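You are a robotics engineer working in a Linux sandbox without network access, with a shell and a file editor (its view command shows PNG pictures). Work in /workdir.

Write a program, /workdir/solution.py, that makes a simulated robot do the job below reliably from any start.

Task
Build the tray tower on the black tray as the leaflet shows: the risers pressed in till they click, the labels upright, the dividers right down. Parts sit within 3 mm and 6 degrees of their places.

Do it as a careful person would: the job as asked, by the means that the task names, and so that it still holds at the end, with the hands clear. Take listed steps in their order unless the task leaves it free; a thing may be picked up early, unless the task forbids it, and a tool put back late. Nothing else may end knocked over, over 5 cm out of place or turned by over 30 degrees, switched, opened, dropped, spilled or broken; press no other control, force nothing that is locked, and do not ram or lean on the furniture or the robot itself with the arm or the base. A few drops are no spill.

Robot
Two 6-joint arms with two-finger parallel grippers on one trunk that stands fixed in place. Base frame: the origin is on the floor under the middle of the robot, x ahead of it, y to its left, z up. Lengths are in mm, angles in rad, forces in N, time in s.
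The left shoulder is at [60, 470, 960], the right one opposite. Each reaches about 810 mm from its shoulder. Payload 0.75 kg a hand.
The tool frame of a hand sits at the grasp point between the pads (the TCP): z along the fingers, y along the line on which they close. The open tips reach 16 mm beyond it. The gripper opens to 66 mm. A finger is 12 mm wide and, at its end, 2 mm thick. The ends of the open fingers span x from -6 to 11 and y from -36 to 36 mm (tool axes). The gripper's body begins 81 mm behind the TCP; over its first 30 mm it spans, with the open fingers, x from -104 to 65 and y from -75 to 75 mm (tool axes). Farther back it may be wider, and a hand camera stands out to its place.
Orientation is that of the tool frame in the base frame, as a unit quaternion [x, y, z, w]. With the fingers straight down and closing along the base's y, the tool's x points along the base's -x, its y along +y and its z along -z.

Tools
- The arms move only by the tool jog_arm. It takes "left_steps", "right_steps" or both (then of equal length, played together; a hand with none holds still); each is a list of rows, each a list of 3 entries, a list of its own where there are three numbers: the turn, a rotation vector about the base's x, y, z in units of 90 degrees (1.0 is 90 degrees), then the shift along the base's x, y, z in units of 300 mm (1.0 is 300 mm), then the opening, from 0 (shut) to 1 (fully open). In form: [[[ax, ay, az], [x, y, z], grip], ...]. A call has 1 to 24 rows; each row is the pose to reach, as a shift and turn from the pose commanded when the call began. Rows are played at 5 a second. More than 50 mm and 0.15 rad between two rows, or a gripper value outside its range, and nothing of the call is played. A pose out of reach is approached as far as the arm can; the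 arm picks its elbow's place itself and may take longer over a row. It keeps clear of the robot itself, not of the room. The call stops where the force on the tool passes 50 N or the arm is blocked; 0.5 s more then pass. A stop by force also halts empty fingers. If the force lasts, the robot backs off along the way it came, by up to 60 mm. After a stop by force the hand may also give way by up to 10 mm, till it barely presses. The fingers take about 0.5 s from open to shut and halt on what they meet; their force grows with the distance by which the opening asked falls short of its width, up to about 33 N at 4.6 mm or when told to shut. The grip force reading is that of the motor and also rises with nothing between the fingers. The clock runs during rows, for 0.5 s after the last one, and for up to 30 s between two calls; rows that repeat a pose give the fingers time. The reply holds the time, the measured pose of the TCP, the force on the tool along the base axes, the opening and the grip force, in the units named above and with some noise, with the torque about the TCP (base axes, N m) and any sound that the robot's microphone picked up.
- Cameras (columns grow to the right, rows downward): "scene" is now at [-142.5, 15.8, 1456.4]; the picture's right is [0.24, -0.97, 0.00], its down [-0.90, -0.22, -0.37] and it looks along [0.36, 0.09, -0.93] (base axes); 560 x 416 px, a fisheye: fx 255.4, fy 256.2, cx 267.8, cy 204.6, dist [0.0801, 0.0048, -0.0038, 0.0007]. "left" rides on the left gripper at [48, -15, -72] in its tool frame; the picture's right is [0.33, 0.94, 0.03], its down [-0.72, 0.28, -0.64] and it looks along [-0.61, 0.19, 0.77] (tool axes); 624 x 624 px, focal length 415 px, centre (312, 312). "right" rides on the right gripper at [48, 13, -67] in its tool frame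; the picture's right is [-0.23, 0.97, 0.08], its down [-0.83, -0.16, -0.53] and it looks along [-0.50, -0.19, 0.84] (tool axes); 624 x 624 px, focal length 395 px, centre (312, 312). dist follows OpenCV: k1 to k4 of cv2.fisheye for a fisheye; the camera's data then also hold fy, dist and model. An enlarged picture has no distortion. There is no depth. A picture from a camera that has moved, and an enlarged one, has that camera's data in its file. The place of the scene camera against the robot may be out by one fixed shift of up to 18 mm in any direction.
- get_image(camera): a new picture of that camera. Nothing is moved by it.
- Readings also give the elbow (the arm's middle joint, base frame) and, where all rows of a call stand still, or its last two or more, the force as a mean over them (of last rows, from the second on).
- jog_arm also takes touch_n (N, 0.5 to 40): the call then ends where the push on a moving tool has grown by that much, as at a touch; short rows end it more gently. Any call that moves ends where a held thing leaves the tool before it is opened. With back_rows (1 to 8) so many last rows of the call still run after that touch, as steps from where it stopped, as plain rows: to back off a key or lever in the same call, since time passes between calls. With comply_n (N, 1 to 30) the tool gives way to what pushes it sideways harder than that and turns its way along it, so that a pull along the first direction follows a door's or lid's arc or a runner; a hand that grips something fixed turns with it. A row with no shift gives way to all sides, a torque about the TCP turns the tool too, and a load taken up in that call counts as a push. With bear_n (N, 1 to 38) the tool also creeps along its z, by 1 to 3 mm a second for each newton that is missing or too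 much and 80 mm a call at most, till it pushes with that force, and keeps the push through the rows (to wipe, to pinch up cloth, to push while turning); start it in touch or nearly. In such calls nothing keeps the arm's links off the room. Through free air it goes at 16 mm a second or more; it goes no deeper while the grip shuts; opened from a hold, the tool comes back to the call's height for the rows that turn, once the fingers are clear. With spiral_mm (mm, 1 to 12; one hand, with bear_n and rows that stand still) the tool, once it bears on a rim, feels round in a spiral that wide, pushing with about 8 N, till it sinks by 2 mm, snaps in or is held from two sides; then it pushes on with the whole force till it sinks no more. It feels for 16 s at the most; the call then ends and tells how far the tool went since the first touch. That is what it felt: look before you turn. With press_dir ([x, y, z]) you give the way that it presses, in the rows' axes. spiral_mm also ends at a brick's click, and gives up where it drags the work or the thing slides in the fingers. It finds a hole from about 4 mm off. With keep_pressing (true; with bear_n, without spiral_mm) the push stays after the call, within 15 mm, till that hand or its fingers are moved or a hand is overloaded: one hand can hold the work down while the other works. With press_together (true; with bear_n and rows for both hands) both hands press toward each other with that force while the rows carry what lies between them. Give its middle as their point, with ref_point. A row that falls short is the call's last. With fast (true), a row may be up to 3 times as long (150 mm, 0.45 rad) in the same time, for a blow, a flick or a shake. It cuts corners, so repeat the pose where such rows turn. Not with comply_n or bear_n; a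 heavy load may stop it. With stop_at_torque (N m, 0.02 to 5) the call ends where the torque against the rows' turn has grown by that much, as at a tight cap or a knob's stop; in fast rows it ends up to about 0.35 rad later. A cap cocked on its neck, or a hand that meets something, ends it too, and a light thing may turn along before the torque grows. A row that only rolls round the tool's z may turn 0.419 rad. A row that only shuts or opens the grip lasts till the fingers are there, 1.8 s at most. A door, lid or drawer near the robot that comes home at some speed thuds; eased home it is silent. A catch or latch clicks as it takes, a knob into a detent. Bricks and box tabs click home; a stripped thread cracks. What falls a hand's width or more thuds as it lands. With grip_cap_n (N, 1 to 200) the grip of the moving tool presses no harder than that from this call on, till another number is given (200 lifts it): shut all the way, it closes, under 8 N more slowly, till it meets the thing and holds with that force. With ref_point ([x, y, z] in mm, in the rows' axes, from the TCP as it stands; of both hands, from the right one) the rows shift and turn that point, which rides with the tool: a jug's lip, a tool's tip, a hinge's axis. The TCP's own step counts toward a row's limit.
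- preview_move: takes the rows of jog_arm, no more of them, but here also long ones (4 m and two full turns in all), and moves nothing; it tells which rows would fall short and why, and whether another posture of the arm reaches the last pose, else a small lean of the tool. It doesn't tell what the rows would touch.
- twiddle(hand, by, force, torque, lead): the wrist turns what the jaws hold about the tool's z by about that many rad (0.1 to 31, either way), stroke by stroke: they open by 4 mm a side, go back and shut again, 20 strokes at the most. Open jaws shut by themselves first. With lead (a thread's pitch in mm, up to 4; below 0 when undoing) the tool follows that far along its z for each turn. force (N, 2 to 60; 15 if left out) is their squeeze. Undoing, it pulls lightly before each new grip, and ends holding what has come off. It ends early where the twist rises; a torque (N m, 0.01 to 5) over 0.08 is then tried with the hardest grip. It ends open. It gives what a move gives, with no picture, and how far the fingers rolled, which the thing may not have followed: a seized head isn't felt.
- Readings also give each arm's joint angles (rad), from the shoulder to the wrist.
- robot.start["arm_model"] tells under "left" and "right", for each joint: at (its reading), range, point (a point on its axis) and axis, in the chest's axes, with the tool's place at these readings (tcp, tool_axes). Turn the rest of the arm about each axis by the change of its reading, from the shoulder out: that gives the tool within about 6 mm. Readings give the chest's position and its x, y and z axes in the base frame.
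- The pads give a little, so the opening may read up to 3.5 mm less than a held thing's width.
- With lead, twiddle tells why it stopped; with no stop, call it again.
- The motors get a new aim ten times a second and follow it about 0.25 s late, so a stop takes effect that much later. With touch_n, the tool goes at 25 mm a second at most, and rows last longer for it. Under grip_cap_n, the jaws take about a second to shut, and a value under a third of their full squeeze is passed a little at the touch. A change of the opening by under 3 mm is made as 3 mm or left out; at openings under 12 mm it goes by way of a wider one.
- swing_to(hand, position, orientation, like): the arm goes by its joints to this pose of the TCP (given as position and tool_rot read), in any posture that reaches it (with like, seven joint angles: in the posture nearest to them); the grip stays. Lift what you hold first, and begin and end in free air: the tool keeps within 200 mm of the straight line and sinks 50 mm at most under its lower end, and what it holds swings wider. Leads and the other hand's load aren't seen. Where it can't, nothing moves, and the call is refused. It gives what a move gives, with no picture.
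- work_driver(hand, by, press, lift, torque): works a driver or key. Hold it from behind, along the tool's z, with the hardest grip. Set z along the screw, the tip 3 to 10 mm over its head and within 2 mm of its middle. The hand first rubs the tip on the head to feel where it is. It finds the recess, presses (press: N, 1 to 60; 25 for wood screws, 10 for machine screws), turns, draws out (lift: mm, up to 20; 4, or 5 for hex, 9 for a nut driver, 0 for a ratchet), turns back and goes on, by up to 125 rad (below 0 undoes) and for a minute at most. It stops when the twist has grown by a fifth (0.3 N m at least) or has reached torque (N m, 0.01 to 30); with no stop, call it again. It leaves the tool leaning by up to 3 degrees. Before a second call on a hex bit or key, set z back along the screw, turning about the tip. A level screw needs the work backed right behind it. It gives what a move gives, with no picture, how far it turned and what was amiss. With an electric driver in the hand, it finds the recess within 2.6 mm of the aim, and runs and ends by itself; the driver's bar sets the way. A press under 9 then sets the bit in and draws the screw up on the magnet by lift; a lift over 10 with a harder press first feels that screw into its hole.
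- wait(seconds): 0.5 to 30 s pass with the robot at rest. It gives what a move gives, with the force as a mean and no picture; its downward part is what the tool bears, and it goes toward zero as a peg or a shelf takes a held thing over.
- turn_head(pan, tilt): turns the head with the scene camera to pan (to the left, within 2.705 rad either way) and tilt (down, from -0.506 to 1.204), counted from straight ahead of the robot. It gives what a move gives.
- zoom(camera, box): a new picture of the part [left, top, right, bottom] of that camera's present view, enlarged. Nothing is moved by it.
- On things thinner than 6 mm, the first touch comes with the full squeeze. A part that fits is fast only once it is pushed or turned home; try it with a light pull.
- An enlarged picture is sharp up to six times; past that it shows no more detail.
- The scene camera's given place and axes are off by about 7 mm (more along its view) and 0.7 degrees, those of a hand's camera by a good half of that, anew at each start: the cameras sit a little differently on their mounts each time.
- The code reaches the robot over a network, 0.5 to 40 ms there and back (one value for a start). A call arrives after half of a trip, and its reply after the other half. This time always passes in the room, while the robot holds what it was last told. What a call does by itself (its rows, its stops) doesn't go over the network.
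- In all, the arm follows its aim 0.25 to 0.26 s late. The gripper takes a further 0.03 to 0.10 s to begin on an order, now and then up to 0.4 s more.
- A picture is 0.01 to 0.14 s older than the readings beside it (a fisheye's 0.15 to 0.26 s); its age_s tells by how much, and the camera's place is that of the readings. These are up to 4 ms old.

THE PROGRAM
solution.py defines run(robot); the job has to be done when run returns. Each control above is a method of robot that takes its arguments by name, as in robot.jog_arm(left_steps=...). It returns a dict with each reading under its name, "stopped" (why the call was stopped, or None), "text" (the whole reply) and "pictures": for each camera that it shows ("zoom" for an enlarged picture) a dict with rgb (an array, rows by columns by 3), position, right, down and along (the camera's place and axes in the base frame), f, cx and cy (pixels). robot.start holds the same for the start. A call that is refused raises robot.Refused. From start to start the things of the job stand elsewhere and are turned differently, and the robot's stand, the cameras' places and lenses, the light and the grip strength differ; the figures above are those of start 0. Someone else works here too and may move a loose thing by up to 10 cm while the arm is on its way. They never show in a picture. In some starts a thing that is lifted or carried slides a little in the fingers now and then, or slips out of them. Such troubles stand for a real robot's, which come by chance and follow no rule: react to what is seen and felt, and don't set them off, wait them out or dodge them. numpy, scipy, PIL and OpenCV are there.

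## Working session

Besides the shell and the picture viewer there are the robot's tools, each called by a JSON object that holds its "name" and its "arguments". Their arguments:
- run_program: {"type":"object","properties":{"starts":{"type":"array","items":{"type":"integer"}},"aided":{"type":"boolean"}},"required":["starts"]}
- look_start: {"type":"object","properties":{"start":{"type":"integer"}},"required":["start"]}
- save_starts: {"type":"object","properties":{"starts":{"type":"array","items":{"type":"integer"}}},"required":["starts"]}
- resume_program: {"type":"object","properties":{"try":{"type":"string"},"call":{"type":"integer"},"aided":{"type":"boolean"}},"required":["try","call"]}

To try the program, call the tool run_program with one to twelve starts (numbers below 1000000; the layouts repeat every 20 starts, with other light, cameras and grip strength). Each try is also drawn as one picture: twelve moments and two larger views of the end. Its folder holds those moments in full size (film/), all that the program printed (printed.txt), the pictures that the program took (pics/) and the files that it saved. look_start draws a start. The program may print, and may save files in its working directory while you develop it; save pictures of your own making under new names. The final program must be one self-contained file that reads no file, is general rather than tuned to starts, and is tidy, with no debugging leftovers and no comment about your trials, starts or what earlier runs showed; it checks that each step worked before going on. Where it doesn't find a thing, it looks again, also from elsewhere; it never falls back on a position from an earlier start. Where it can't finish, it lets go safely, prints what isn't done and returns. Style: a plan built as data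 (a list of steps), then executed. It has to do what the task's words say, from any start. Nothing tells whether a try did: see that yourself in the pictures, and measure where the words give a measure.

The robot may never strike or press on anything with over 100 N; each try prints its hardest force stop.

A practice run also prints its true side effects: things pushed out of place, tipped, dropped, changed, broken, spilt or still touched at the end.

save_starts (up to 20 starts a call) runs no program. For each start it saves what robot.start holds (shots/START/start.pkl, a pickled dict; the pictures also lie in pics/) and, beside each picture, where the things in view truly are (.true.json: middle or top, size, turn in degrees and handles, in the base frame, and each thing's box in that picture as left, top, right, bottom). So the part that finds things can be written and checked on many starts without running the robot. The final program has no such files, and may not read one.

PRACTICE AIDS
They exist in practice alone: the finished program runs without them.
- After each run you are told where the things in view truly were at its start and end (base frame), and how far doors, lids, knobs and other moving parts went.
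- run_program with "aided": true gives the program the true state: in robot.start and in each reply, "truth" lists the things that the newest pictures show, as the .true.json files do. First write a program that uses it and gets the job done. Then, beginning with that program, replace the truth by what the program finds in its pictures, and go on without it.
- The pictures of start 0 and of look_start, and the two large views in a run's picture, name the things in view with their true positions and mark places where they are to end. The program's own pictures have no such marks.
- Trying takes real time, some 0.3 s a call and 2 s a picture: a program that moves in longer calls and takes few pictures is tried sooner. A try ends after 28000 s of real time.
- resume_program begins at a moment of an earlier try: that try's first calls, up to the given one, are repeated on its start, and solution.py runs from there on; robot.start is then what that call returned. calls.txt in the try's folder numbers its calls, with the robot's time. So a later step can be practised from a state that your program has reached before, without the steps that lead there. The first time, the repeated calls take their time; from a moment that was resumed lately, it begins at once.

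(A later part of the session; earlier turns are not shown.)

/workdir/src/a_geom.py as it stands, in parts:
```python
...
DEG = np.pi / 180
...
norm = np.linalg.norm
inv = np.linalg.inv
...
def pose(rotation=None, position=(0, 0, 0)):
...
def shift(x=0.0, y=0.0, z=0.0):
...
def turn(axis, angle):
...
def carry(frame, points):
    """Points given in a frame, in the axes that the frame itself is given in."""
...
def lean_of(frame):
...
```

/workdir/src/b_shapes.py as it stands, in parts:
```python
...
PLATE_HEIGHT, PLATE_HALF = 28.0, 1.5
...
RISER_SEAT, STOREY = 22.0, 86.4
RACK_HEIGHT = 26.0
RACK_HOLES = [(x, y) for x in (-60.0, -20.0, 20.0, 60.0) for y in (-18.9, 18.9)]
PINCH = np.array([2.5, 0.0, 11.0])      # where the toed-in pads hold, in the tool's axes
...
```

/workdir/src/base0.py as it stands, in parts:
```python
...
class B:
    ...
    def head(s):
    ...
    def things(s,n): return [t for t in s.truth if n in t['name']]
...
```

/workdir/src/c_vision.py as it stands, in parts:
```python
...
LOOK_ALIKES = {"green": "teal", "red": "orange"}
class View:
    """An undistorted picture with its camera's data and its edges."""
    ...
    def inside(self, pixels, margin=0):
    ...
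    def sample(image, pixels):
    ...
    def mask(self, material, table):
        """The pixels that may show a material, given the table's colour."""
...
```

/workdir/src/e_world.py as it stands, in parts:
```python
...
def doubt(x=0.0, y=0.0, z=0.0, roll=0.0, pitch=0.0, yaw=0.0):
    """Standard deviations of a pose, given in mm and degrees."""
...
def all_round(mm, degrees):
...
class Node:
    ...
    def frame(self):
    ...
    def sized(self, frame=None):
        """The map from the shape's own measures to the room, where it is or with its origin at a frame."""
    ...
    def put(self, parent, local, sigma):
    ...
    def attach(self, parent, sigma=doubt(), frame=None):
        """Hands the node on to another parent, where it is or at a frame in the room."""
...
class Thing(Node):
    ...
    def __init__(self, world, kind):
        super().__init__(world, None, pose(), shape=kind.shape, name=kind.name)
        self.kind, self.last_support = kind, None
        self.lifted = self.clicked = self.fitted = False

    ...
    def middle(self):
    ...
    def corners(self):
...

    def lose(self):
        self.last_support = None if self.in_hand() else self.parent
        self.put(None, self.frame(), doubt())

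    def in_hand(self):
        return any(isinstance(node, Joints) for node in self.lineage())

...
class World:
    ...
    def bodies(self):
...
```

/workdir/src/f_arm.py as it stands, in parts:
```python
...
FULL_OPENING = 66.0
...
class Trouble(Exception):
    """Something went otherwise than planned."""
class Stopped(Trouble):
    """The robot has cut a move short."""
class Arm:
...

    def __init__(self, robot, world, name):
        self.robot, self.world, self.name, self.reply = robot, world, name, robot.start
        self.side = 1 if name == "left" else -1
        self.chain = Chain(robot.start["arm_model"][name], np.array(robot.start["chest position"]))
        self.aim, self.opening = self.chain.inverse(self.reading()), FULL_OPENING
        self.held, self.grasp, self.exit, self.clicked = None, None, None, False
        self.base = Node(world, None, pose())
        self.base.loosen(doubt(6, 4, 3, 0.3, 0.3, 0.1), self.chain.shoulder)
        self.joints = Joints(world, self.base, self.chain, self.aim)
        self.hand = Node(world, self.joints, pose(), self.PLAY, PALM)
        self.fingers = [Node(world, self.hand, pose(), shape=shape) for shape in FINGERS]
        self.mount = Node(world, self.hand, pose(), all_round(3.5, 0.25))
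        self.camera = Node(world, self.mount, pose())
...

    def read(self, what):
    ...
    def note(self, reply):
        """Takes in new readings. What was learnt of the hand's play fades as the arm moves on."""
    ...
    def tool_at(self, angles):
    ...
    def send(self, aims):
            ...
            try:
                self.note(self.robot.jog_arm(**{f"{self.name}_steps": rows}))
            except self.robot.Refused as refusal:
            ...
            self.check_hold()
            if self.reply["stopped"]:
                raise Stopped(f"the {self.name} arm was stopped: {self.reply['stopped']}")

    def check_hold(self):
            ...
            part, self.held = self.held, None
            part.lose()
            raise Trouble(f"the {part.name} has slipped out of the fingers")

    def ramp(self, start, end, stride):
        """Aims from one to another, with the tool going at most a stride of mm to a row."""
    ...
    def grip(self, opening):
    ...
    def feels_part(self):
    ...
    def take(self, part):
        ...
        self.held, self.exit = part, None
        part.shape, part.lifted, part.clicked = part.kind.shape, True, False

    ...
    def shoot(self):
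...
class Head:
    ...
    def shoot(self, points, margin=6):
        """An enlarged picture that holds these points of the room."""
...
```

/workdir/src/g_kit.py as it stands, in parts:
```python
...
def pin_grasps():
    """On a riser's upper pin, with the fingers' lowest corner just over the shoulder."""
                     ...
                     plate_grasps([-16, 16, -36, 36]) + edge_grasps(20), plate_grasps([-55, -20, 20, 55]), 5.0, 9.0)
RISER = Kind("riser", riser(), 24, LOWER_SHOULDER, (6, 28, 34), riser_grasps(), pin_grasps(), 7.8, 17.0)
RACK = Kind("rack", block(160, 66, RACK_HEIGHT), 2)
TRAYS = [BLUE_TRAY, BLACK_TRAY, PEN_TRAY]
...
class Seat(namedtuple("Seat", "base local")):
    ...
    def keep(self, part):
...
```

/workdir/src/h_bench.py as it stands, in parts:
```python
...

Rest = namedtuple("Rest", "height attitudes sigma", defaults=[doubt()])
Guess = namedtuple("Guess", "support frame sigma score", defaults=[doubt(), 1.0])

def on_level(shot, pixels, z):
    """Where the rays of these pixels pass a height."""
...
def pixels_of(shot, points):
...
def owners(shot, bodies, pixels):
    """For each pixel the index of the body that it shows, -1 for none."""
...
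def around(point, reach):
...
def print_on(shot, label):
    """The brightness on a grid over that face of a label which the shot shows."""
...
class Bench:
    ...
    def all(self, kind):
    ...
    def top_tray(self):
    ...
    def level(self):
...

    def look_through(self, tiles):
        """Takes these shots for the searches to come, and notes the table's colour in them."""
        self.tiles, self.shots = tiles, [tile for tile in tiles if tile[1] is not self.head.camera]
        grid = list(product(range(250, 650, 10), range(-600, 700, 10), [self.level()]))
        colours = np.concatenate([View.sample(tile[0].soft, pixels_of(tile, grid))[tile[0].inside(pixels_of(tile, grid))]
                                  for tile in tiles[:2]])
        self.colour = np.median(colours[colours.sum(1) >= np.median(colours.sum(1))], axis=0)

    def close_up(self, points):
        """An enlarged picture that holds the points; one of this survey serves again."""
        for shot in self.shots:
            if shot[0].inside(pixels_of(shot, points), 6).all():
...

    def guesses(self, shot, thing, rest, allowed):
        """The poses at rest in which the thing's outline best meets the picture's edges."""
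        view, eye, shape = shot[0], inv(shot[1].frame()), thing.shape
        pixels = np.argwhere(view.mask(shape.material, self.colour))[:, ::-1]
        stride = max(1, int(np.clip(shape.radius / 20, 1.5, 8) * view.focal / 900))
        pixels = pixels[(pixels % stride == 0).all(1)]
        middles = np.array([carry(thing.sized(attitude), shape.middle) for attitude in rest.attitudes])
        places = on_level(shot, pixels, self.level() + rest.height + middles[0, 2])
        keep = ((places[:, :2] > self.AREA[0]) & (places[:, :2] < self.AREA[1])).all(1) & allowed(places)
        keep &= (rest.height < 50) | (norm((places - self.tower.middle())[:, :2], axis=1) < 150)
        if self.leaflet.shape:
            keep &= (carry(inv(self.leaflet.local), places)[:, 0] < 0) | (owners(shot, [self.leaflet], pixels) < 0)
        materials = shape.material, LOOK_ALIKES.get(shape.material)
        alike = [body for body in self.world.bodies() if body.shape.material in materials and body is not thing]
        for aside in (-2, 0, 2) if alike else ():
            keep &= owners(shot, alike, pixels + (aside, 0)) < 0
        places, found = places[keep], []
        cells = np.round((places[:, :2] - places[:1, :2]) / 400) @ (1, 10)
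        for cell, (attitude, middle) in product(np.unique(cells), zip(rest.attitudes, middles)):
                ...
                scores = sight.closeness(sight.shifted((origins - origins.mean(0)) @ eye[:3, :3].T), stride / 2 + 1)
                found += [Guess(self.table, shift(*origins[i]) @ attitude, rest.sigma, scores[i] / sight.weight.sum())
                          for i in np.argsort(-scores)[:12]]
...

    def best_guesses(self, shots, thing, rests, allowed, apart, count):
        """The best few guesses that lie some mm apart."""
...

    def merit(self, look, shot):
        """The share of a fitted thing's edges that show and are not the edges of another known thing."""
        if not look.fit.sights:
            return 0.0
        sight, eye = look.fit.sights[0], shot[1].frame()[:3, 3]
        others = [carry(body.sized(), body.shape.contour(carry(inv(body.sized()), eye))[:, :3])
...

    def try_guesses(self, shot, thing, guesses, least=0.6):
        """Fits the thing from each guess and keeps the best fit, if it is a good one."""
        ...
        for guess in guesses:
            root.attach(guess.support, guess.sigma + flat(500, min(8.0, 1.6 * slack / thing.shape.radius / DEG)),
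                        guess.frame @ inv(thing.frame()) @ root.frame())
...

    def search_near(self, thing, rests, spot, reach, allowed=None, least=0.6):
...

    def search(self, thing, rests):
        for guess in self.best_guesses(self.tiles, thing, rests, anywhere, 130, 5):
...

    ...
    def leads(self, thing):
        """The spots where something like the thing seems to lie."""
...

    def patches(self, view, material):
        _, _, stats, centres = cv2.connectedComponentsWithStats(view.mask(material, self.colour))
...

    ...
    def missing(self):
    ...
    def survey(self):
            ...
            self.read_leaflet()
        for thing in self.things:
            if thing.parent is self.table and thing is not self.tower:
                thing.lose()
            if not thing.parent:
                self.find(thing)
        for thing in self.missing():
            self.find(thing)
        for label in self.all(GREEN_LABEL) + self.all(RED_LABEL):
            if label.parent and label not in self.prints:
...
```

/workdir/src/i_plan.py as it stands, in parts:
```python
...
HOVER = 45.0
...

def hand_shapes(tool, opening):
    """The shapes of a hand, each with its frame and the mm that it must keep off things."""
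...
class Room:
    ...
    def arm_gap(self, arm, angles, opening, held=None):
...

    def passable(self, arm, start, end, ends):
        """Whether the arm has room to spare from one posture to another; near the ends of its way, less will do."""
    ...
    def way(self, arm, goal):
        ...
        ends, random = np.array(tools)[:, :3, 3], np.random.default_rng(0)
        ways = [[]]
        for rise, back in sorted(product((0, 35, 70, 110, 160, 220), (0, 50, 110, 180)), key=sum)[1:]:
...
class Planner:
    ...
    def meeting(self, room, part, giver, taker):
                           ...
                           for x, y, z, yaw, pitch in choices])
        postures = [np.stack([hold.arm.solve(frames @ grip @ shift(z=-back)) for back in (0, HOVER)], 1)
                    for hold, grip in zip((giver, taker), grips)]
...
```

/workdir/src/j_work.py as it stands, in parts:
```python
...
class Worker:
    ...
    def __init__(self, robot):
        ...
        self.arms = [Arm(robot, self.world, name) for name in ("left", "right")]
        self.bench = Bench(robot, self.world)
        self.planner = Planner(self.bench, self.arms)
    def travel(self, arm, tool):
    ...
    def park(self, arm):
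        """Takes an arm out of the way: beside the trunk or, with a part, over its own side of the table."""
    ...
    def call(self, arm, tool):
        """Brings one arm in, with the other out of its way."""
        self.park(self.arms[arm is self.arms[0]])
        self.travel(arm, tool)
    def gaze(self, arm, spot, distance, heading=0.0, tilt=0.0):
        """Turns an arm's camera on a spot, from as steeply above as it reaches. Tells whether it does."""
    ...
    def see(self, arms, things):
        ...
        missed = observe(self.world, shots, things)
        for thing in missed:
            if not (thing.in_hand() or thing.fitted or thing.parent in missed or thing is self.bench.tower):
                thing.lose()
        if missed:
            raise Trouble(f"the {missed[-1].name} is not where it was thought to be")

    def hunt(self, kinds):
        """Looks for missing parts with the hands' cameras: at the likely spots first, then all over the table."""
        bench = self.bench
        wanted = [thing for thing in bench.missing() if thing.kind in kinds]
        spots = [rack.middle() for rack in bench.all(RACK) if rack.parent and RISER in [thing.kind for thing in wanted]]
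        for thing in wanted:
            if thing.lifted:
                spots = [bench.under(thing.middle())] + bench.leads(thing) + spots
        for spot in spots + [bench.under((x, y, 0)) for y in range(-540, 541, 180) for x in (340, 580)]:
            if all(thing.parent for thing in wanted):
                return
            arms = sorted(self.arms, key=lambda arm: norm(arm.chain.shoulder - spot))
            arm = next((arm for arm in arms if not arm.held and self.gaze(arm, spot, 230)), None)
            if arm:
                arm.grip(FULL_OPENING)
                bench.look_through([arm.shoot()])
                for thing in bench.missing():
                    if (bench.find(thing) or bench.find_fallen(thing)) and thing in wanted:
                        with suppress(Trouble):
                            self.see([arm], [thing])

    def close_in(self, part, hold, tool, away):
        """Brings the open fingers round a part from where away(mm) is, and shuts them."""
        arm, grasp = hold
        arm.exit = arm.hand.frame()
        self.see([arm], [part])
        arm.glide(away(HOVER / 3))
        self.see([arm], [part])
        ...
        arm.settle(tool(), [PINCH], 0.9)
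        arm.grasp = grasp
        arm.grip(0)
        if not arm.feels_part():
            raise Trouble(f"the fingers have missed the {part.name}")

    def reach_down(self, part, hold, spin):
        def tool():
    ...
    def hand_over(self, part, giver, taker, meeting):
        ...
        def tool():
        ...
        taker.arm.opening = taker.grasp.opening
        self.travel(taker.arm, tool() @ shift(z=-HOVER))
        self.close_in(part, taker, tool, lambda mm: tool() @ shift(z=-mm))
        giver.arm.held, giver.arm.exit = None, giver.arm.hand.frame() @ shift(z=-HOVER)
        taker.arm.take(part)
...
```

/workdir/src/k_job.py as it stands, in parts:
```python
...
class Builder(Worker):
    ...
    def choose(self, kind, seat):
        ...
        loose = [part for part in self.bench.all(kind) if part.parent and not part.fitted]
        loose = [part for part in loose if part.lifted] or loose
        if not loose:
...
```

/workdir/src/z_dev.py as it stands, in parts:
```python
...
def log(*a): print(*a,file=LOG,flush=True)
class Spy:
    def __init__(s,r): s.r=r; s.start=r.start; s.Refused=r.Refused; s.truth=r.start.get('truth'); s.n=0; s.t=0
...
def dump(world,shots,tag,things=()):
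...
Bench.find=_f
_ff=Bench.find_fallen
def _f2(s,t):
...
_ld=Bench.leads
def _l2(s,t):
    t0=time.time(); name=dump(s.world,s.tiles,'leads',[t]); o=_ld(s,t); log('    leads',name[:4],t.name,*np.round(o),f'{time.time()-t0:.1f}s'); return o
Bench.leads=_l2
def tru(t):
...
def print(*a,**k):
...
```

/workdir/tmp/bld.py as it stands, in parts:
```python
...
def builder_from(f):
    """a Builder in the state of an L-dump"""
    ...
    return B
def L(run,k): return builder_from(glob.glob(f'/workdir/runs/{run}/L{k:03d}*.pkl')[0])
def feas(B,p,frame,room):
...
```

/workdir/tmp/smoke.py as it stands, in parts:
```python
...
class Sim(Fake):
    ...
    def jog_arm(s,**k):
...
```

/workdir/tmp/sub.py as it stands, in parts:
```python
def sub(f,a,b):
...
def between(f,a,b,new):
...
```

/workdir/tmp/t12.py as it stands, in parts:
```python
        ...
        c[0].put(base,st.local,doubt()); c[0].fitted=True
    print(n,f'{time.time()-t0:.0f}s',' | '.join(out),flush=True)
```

View /tmp/v.png

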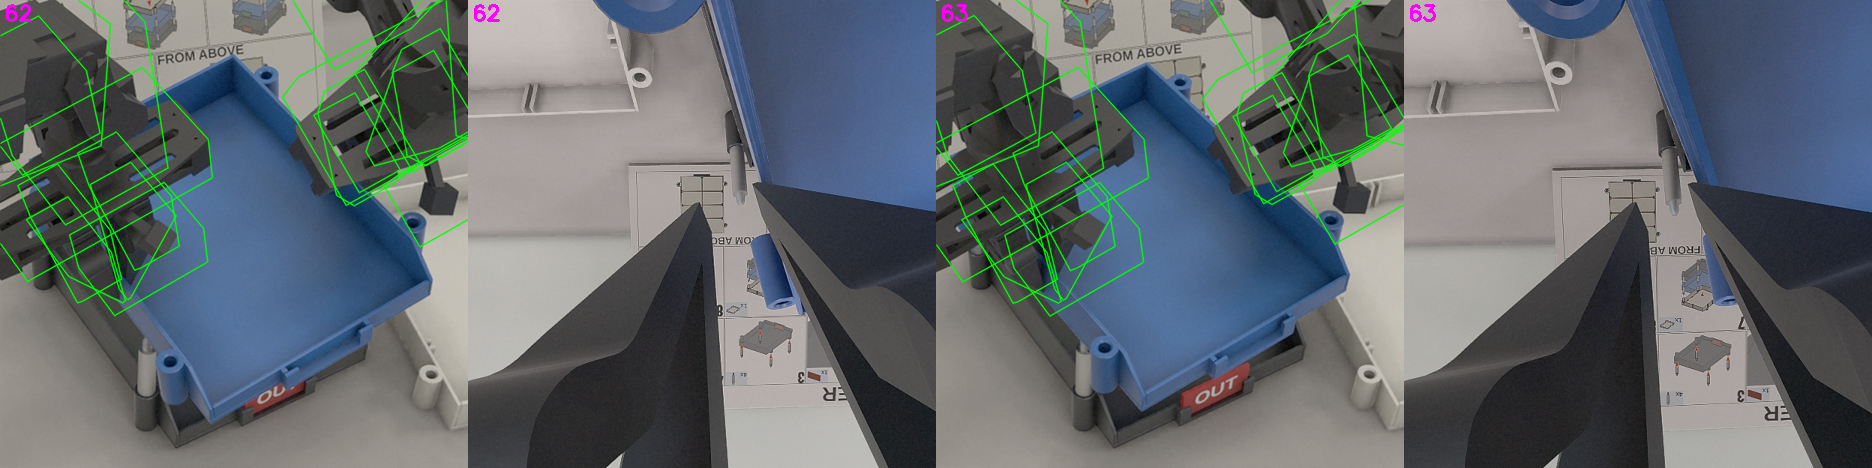

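```bash
cd /workdir && cat > /tmp/e.py <<'EOF'
from sub import *
f='src/h_bench.py'
sub(f,'Rest = namedtuple("Rest", "height attitudes sigma", defaults=[doubt()])\nGuess = namedtuple("Guess", "support frame sigma score", defaults=[doubt(), 1.0])',
 'Rest = namedtuple("Rest", "shape height attitudes sigma mark", defaults=[doubt(), None])\nGuess = namedtuple("Guess", "shape support frame sigma score", defaults=[doubt(), 1.0])')
between(f,'    def look_through(self','    def close_up','''    def look_through(self, tiles):
        """Takes these shots for the searches to come, and notes the bare table's colour in them."""
        self.tiles, self.shots = tiles, [tile for tile in tiles if tile[1] is not self.head.camera]
        grid, colours = list(product(range(250, 750, 10), range(-600, 700, 10), [self.level()])), []
        for tile in tiles[:2]:
            pixels = pixels_of(tile, grid)
            colours += list(View.sample(tile[0].soft, pixels)[tile[0].inside(pixels) & (owners(tile, self.world.bodies(), pixels) < 0)])
        if len(colours) > 30:
            self.colour = np.median(sorted(colours, key=sum)[len(colours) // 2:], axis=0)

''')
sub(f,'range(250, 750, 10), range(-600','range(250, 650, 10), range(-600')
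between(f,'    def guesses(self','        keep = ((places','''    def guesses(self, shot, thing, rest, allowed):
        """The poses at rest in which the thing's outline best meets the picture's edges.

        Its middle, or a mark on it, is tried on each pixel of the right colour that is not accounted for.
        """
        view, eye, shape = shot[0], inv(shot[1].frame()), rest.shape
        material, anchor = rest.mark or (shape.material, shape.middle)
        pixels = np.argwhere(view.mask(material, self.colour))[:, ::-1]
        distance = 1.28 * (shot[1].frame()[2, 3] - self.level())
        stride = max(1, int(np.clip(shape.radius / 20, 1.5, 8) * view.focal / distance))
        pixels = pixels[(pixels % stride == 0).all(1)]
        middles = np.array([carry(thing.sized(attitude), anchor) for attitude in rest.attitudes])
        places = on_level(shot, pixels, self.level() + rest.height + middles[0, 2])
''')
sub(f,'materials = shape.material, LOOK_ALIKES.get(shape.material)','materials = shape.material, LOOK_ALIKES.get(shape.material), "robot"')
sub(f,'''        for aside in (-2, 0, 2) if alike else ():
            keep &= owners(shot, alike, pixels + (aside, 0)) < 0''','''        for aside in (-2, 0, 2):
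            keep[keep] = owners(shot, alike, pixels[keep] + (aside, 0)) < 0''')
sub(f,'''        cells = np.round((places[:, :2] - places[:1, :2]) / 400) @ (1, 10)''','''        cells = np.round((places[:, :2] - places[:1, :2]) / (0.44 * distance)) @ (1, 100)''')
sub(f,'found += [Guess(self.table,','found += [Guess(shape, self.table,')
sub(f,'''        if not look.fit.sights:
            return 0.0
''','''        if not look.fit.sights or not self.is_credible(look.things[0], shot):
            return 0.0
''')
sub(f,'''    def merit(self''','''    def is_credible(self, thing, shot):
        """A thing does not reach into the table, and a riser that lies shows its black pin."""
        if thing.kind is RISER and lean_of(thing.frame()) > 1:
            shades = View.sample(shot[0].logs, pixels_of(shot, carry(thing.sized(), np.outer(range(60), Z))))
            if shades[3:15].mean() > shades[24:].mean() - 0.35:
                return False
        return thing.corners()[:, 2].min() > self.level() - 12

    def merit(self''')
sub(f,'''            root.attach(guess.support''','''            thing.shape = guess.shape
            root.attach(guess.support''')
between(f,'    def search(self','    def patches','''    def leads(self, thing, rests, count):
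        """The spots where something like the thing seems to be."""
        return [carry(thing.sized(guess.frame), thing.shape.middle)
                for guess in self.best_guesses(self.tiles, thing, rests, anywhere, 130, count)]

    @staticmethod
    def headings(kind, span):
        return [turn(Z, yaw) for yaw in np.arange(0, span - 0.01, min(15 * DEG, 14 / kind.shape.radius))]

    def stored(self, kind):
        return Rest(kind.stored, kind.raised, self.headings(kind, 2 * np.pi / len(kind.turns)))

    def falls(self, kind):
        """The ways in which a dropped part may lie, on the table or askew on other things."""
        attitudes = [heading @ kind.fallen for heading in self.headings(kind, 2 * np.pi)]
        top = self.top_tray().frame()[2, 3] - self.level() + (100 if kind in TRAYS else 50)
        return [Rest(kind.shape, height, attitudes, doubt(z=12, roll=9, pitch=9), ("black", 9 * Z) * (kind is RISER))
                for height in np.arange(0, top, 28)]

    def stands(self, kind):
        """The ways in which it may be left standing, in its holder, on the table or on the tower."""
        stored = self.stored(kind)._replace(sigma=doubt(z=4, roll=3, pitch=3))
        return [stored._replace(shape=kind.shape, height=height)
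                for height in {0, round(self.top_tray().frame()[2, 3] - self.level())}] + [stored]

    def search_rack(self, riser):
        """Looks for a riser in the rack's holes, then beside them, where it stands loose."""
        rack, = self.all(RACK)
        if not rack.parent:
            return False
        shot = self.close_up(around(rack.middle() + 30 * Z, 115))
        taken = [other.frame()[:3, 3] for other in self.all(RISER) if other.parent] + [np.zeros(3)]
        for foot in sorted(carry(rack.sized(), RACK_HOLES), key=norm):
            if norm(taken - foot, axis=1).min() > 12 and self.try_guesses(shot, riser, [Guess(RISER.stored, self.table, shift(*foot))], 0.5):
                return True
        return self.search_near(riser, [self.stored(RISER)], rack.middle() + 30 * Z, 77,
                                lambda places: rack.shape.distance(carry(inv(rack.sized()), places) * (1, 1, 0)) < 25, 0.5)

    def is_stored(self, part):
        """Whether a part is still in its holder."""
        rack, = self.all(RACK)
        if part.kind is RISER and rack.parent:
            return norm(carry(rack.sized(), RACK_HOLES) - part.frame()[:3, 3], axis=1).min() < 12
        return not part.lifted

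    def find_at(self, thing, support, frame):
        shot = self.close_up(around(carry(thing.sized(frame), thing.shape.middle), thing.shape.radius + 30))
        return self.try_guesses(shot, thing, [Guess(thing.shape, support, frame)], 0.5)

    def find(self, thing):
        """Looks for a lost thing wherever it may stand as it was laid out."""
        if thing.kind is RISER:
            return self.search_rack(thing)
        rests = [self.stored(thing.kind)]
        return any(self.search_near(thing, rests, spot, 30) for spot in self.leads(thing, rests, 5))

    def find_anyhow(self, thing):
        """Looks in a hand's picture for a thing that stands or lies. A label's top is told by its print."""
        shot, = self.tiles
        guesses = [guess for rests in (self.stands(thing.kind), self.falls(thing.kind))
                   for guess in self.best_guesses([shot], thing, rests, anywhere, 25, 7)]
        if self.try_guesses(shot, thing, guesses) and thing in self.prints and lean_of(thing.frame()) > 1:
            seen = print_on(shot, thing)
            if np.vdot(seen - seen[::-1], self.prints[thing]) < 0:
                thing.attach(self.table, all_round(2, 4), thing.frame() @ shift(z=PLATE_HEIGHT * thing.scale) @ turn(Y, np.pi))
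        return thing.parent is not None

    def find_tower(self):
        """Looks for the tower by its top tray."""
        top = self.top_tray()
        attitudes = [turn(Z, yaw * DEG) @ pose(top.frame()[:3, :3]) for yaw in range(-40, 41, 5)]
        rest = Rest(top.shape, top.frame()[2, 3] - self.level(), attitudes)
        return self.find_at(top, self.table, top.frame()) or self.search_near(top, [rest], top.middle(), 130, least=0.5)

''')
between(f,'''        for thing in self.things:
            if thing.parent is self.table and''','        for label in self.all','''        for thing in self.things:
            if thing.parent is self.table and thing is not self.tower:
                thing.lose()
                self.find_at(thing, self.table, thing.frame())
        for thing in self.missing() * 2:
            if not thing.parent and not thing.is_elusive():
                self.find(thing)
''')
sub('src/b_shapes.py','RACK_HEIGHT = 26.0\nRACK_HOLES = [(x, y) for','RACK_HEIGHT, RACK_FLOOR = 26.0, 7.8\nRACK_HOLES = [(x, y, RACK_FLOOR) for')
sub('src/g_kit.py','pin_grasps(), 7.8, 17.0','pin_grasps(), RACK_FLOOR, 17.0')
f='src/e_world.py'
sub(f,'self.kind, self.last_support = kind, None','self.kind, self.misses = kind, 0')
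between(f,'    def lose(self):','    def in_hand','''    def lose(self, misses=0):
        self.misses += misses
        self.put(None, self.frame(), doubt())

    def is_elusive(self):
        """Whether it has fallen or been missed twice running, so that only a close look can be trusted."""
        return self.misses >= 2

''')
f='src/f_arm.py'
sub(f,'part.lose()','part.lose(2)')
sub(f,'''    def __init__(self, robot, world, name):
        self.robot, self.world, self.name, self.reply = robot, world, name, robot.start
''','''    def __init__(self, robot, world, name):
        self.robot, self.world, self.name, self.reply, self.other = robot, world, name, robot.start, None
''')
between(f,'''                self.note(self.robot.jog_arm''','''            if self.reply["stopped"]:
                raise''','''                reply = self.robot.jog_arm(**{f"{self.name}_steps": rows})
            except self.robot.Refused as refusal:
                raise Trouble(f"a move of the {self.name} arm was refused: {refusal}") from refusal
            self.note(reply)
            self.other.note(reply)
            self.aim = self.angles if reply["stopped"] else batch[-1]
            self.clicked |= "heard: snap" in reply["text"]
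            self.check_hold()
            self.other.check_hold()
''')
sub(f,'''            if self.reply["stopped"]:
                raise Stopped(f"the {self.name} arm was stopped: {self.reply['stopped']}")''','''            if reply["stopped"]:
                raise Stopped(f"the {self.name} arm was stopped: {reply['stopped']}")''')
f='src/j_work.py'
sub(f,'''        self.bench = Bench(robot''','''        self.arms[0].other, self.arms[1].other = self.arms[::-1]
        self.bench = Bench(robot''')
sub(f,'self.park(self.arms[arm is self.arms[0]])','self.park(arm.other)')
between(f,'''        for thing in missed:
''','    def close_in','''        for thing in missed:
            if not (thing.in_hand() or thing.fitted or thing.parent in missed or thing is self.bench.tower):
                thing.lose(1)
        if missed:
            raise Trouble(f"the {missed[-1].name} is not where it was thought to be")

    def confirm(self, arm, thing):
        """Checks a find by a closer look from another side."""
        for heading in (1.2, -1.2, 0.0):
            if self.gaze(arm, thing.middle(), 120 + thing.shape.radius / 2, heading):
                break
        with suppress(Trouble):
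            self.see([arm], [thing])

    def hunt(self, kinds):
        """Looks for missing things with the hands' cameras: at the likely spots first, then all over the table."""
        bench, spots = self.bench, []
        wanted = [thing for thing in bench.missing() if thing.kind in kinds]
        for thing in wanted:
            spots += [other.middle() for other in [thing] + bench.all(RACK) * (thing.kind is RISER) if other.frame()[2, 3]]
            spots += bench.leads(thing, bench.falls(thing.kind), 3)
        for spot in map(bench.under, spots + [(x, y, 0) for y in range(540, -541, -180) for x in (340, 580)]):
            if all(thing.parent for thing in wanted):
                return
            arms = sorted(self.arms, key=lambda arm: norm(arm.chain.shoulder - spot))
            arm = next((arm for arm in arms if not arm.held and self.gaze(arm, spot, 230)), None)
            if arm:
                arm.grip(FULL_OPENING)
                bench.look_through([arm.shoot()])
                for thing in [thing for thing in wanted if not thing.parent and bench.find_anyhow(thing)]:
                    self.confirm(arm, thing)

''')
sub(f,'''        arm.grasp = grasp
        arm.grip(0)
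        if not arm.feels_part():
''','''        arm.grasp = grasp
        arm.grip(0)
        if not arm.feels_part():
            part.misses += 1
''')
sub('src/f_arm.py','part.shape, part.lifted, part.clicked = part.kind.shape, True, False','part.shape, part.misses, part.lifted, part.clicked = part.kind.shape, 0, True, False')
sub(f,'self.travel(taker.arm, tool() @ shift(z=-HOVER))','self.travel(taker.arm, tool() @ shift(z=-stand_off(part)))')
sub(f,'giver.arm.hand.frame() @ shift(z=-HOVER)','giver.arm.hand.frame() @ shift(z=-stand_off(part))')
f='src/i_plan.py'
sub(f,'''def hand_shapes(''','''def stand_off(part):
    """How far a hand waits from a part in the other hand; a large part may hang farther from where it is expected."""
    return HOVER + part.shape.radius / 6


def hand_shapes(''')
sub(f,'for back in (0, HOVER)], 1)','for back in (0, stand_off(part))], 1)')
between(f,'    def passable','        ways = [[]]','''    def passable(self, arm, start, end, spare):
        postures = arm.ramp(start, end, 18.0)
        return all(self.arm_gap(arm, postures[k], arm.opening, arm.held) >= spare(arm.tool_at(postures[k]))
                   for k in np.random.default_rng(0).permutation(len(postures)))

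    def way(self, arm, goal):
        """Postures that lead to the goal: straight, or by way of some that are higher and drawn in."""
        def spare(tool):
            """The room to keep; near the ends of the way, hardly more than there is at them."""
            return min(11.0, *(gap - 5 + norm(tool[:3, 3] - end[:3, 3]) / 5 for gap, end in zip(gaps, tools)))

        tools, random = [arm.hand.frame(), arm.tool_at(goal)], np.random.default_rng(0)
        gaps = [self.arm_gap(arm, angles, arm.opening, arm.held) for angles in (arm.angles, goal)]
''')
f='src/z_dev.py'
s=open('/workdir/'+f).read().replace('find_fallen','find_anyhow'); open('/workdir/'+f,'w').write(s)
between(f,'def _l2(s,t):','Bench.leads=_l2','''def _l2(s,t,r,n):
    if n!=3: return _ld(s,t,r,n)
    t0=time.time(); name=dump(s.world,s.tiles,'leads',[t]); o=_ld(s,t,r,n); log('    leads',name[:4],t.name,*np.round(o),f'{time.time()-t0:.1f}s'); return o
''')
sub('src/k_job.py','if part.lifted] or loose','if part.parent is not self.bench.table] or [\n            part for part in loose if not self.bench.is_stored(part)] or loose')
EOF
PYTHONPATH=tmp python /tmp/e.py; cat > tmp/t34.py <<'EOF'
"""find_anyhow on hunt dumps"""
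from bld import *
_m=Bench.merit; C=[]
def m(s,look,shot):
    v=_m(s,look,shot); t=look.things[0]; C.append((v,t.middle(),lean_of(t.frame())/DEG,look.fit.seen)); return v
Bench.merit=m
for f in sorted(sum([glob.glob(f'/workdir/runs/{r}/L*hunt.pkl') for r in sys.argv[2:]],[])):
    B=builder_from(f); t=B.seen[0]; b=B.bench
    if sys.argv[1] not in t.name: continue
    b.colour=np.array([130.,130,130]); b.look_through(B.shots); C.clear(); t0=time.time(); ok=b.find_anyhow(t)
    T=[u for u in B.truth if t.name.split()[-1] in u['name'] and 'holder' not in u['name'] and all(norm(u['centre']-o.middle())>16 for o in b.things if o.parent and o is not t and o.name.split()[-1]==t.name.split()[-1]) and B.shots[0][0].inside(pixels_of(B.shots[0],u['centre']))]
    tr=lambda c: any(norm(c[1]-u['centre'])<22 for u in T)
    d=lambda c: f'{c[0]:.2f}/{c[2]:.0f}d/{c[3]:.0f}' if c else '-'
    print(f.split('start')[1][:7].replace('/L',':'),[u['tilt'] for u in T],'T',d(max(filter(tr,C),key=lambda c:c[0],default=None)),'F',d(max([c for c in C if not tr(c)],key=lambda c:c[0],default=None)),f'{time.time()-t0:.0f}s',end=' | ',flush=True)
EOF
cd tmp; export OMP_NUM_THREADS=1 OPENBLAS_NUM_THREADS=1; (python t34.py riser '018_start4?' > a.txt 2>&1 &); python t34.py riser '018_start5?'; cat a.txt
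```

```text
51:011 [] T - F 0.82/4d/117 1s | 51:012 [] T - F 0.37/1d/194 3s | 51:035 [] T - F 0.57/91d/143 1s | 51:036 [] T - F 0.33/93d/264 4s | 51:037 [] T - F 0.52/93d/313 3s | 51:039 [] T - F 0.62/1d/137 3s | 51:045 [90] T - F 0.59/83d/218 1s | 51:119 [90, 90] T 0.88/92d/340 F 0.50/1d/149 2s | 52:072 [90] T 0.85/91d/308 F 0.60/1d/192 2s | 52:078 [0] T 0.83/0d/204 F 0.40/1d/213 1s | 52:081 [] T - F 0.13/2d/211 1s | 52:082 [] T - F 0.47/87d/184 2s | 52:083 [] T - F 0.52/4d/138 7s | 52:084 [] T - F 0.20/3d/216 1s | 52:085 [0] T 0.88/0d/135 F 0.64/97d/156 1s | 52:088 [] T - F 0.28/2d/241 1s | 52:089 [] T - F 0.41/2d/163 2s | 52:090 [] T - F 0.71/96d/193 7s | 52:091 [] T - F 0.23/1d/132 2s | 52:104 [90, 0] T 0.85/0d/223 F 0.58/3d/206 1s | 57:011 [5] T 0.60/89d/173 F 0.60/91d/147 1s | 57:013 [] T - F 0.63/2d/74 4s | 57:015 [] T - F 0.54/1d/178 4s | 57:017 [] T - F 0.53/1d/167 3s | 41:082 [90] T 0.73/92d/215 F 0.52/1d/221 1s | 41:091 [90, 90] T 0.65/94d/296 F 0.48/1d/162 1s | 41:104 [90, 90] T 0.73/92d/220 F 0.60/92d/233 2s | 41:109 [90, 90] T 0.91/89d/402 F 0.58/2d/191 3s | 43:028 [0] T 0.85/0d/179 F 0.29/0d/86 1s | 43:029 [0] T 0.77/1d/160 F 0.31/1d/146 1s | 43:030 [] T - F 0.25/2d/224 1s | 43:031 [0] T 0.90/1d/167 F 0.63/2d/136 4s | 43:081 [90, 0] T 0.83/0d/185 F 0.43/91d/118 2s | 43:094 [90, 0] T 0.88/0d/151 F 0.59/3d/124 5s | 45:082 [0] T 0.78/0d/156 F 0.62/3d/163 1s | 48:042 [90] T 0.62/89d/151 F 0.51/90d/155 1s | 48:045 [] T - F 0.28/3d/185 1s | 48:046 [90] T 0.58/89d/239 F 0.71/100d/241 5s | 48:099 [] T - F 0.45/1d/182 1s | 48:100 [] T - F 0.46/4d/168 5s | 48:110 [12, 81, 5, 90, 12] T 0.67/4d/99 F 0.45/1d/84 10s | 48:139 [] T - F 0.69/1d/100 2s | 
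```

```bash
cd /workdir && wc src/*.py && cat build.sh
```

```text
   195    905   7831 src/a_geom.py
   125    789   6009 src/b_shapes.py
    78    260   4454 src/base0.py
   291   1723  15078 src/c_vision.py
    60    407   3372 src/d_kin.py
   240   1131  10123 src/e_world.py
   235   1369  12179 src/f_arm.py
   123    828   6401 src/g_kit.py
   310   1884  17174 src/h_bench.py
   230   1534  13195 src/i_plan.py
   219   1129  10877 src/j_work.py
   108    467   4668 src/k_job.py
   108    403   6318 src/z_dev.py
  2322  12829 117679 total
#!/bin/bash
# usage: build.sh [extra files...]   (no args = final build)
cd /workdir; cat src/[a-y]_*.py "$@" > solution.py; python -m py_compile solution.py && wc -l solution.py
```

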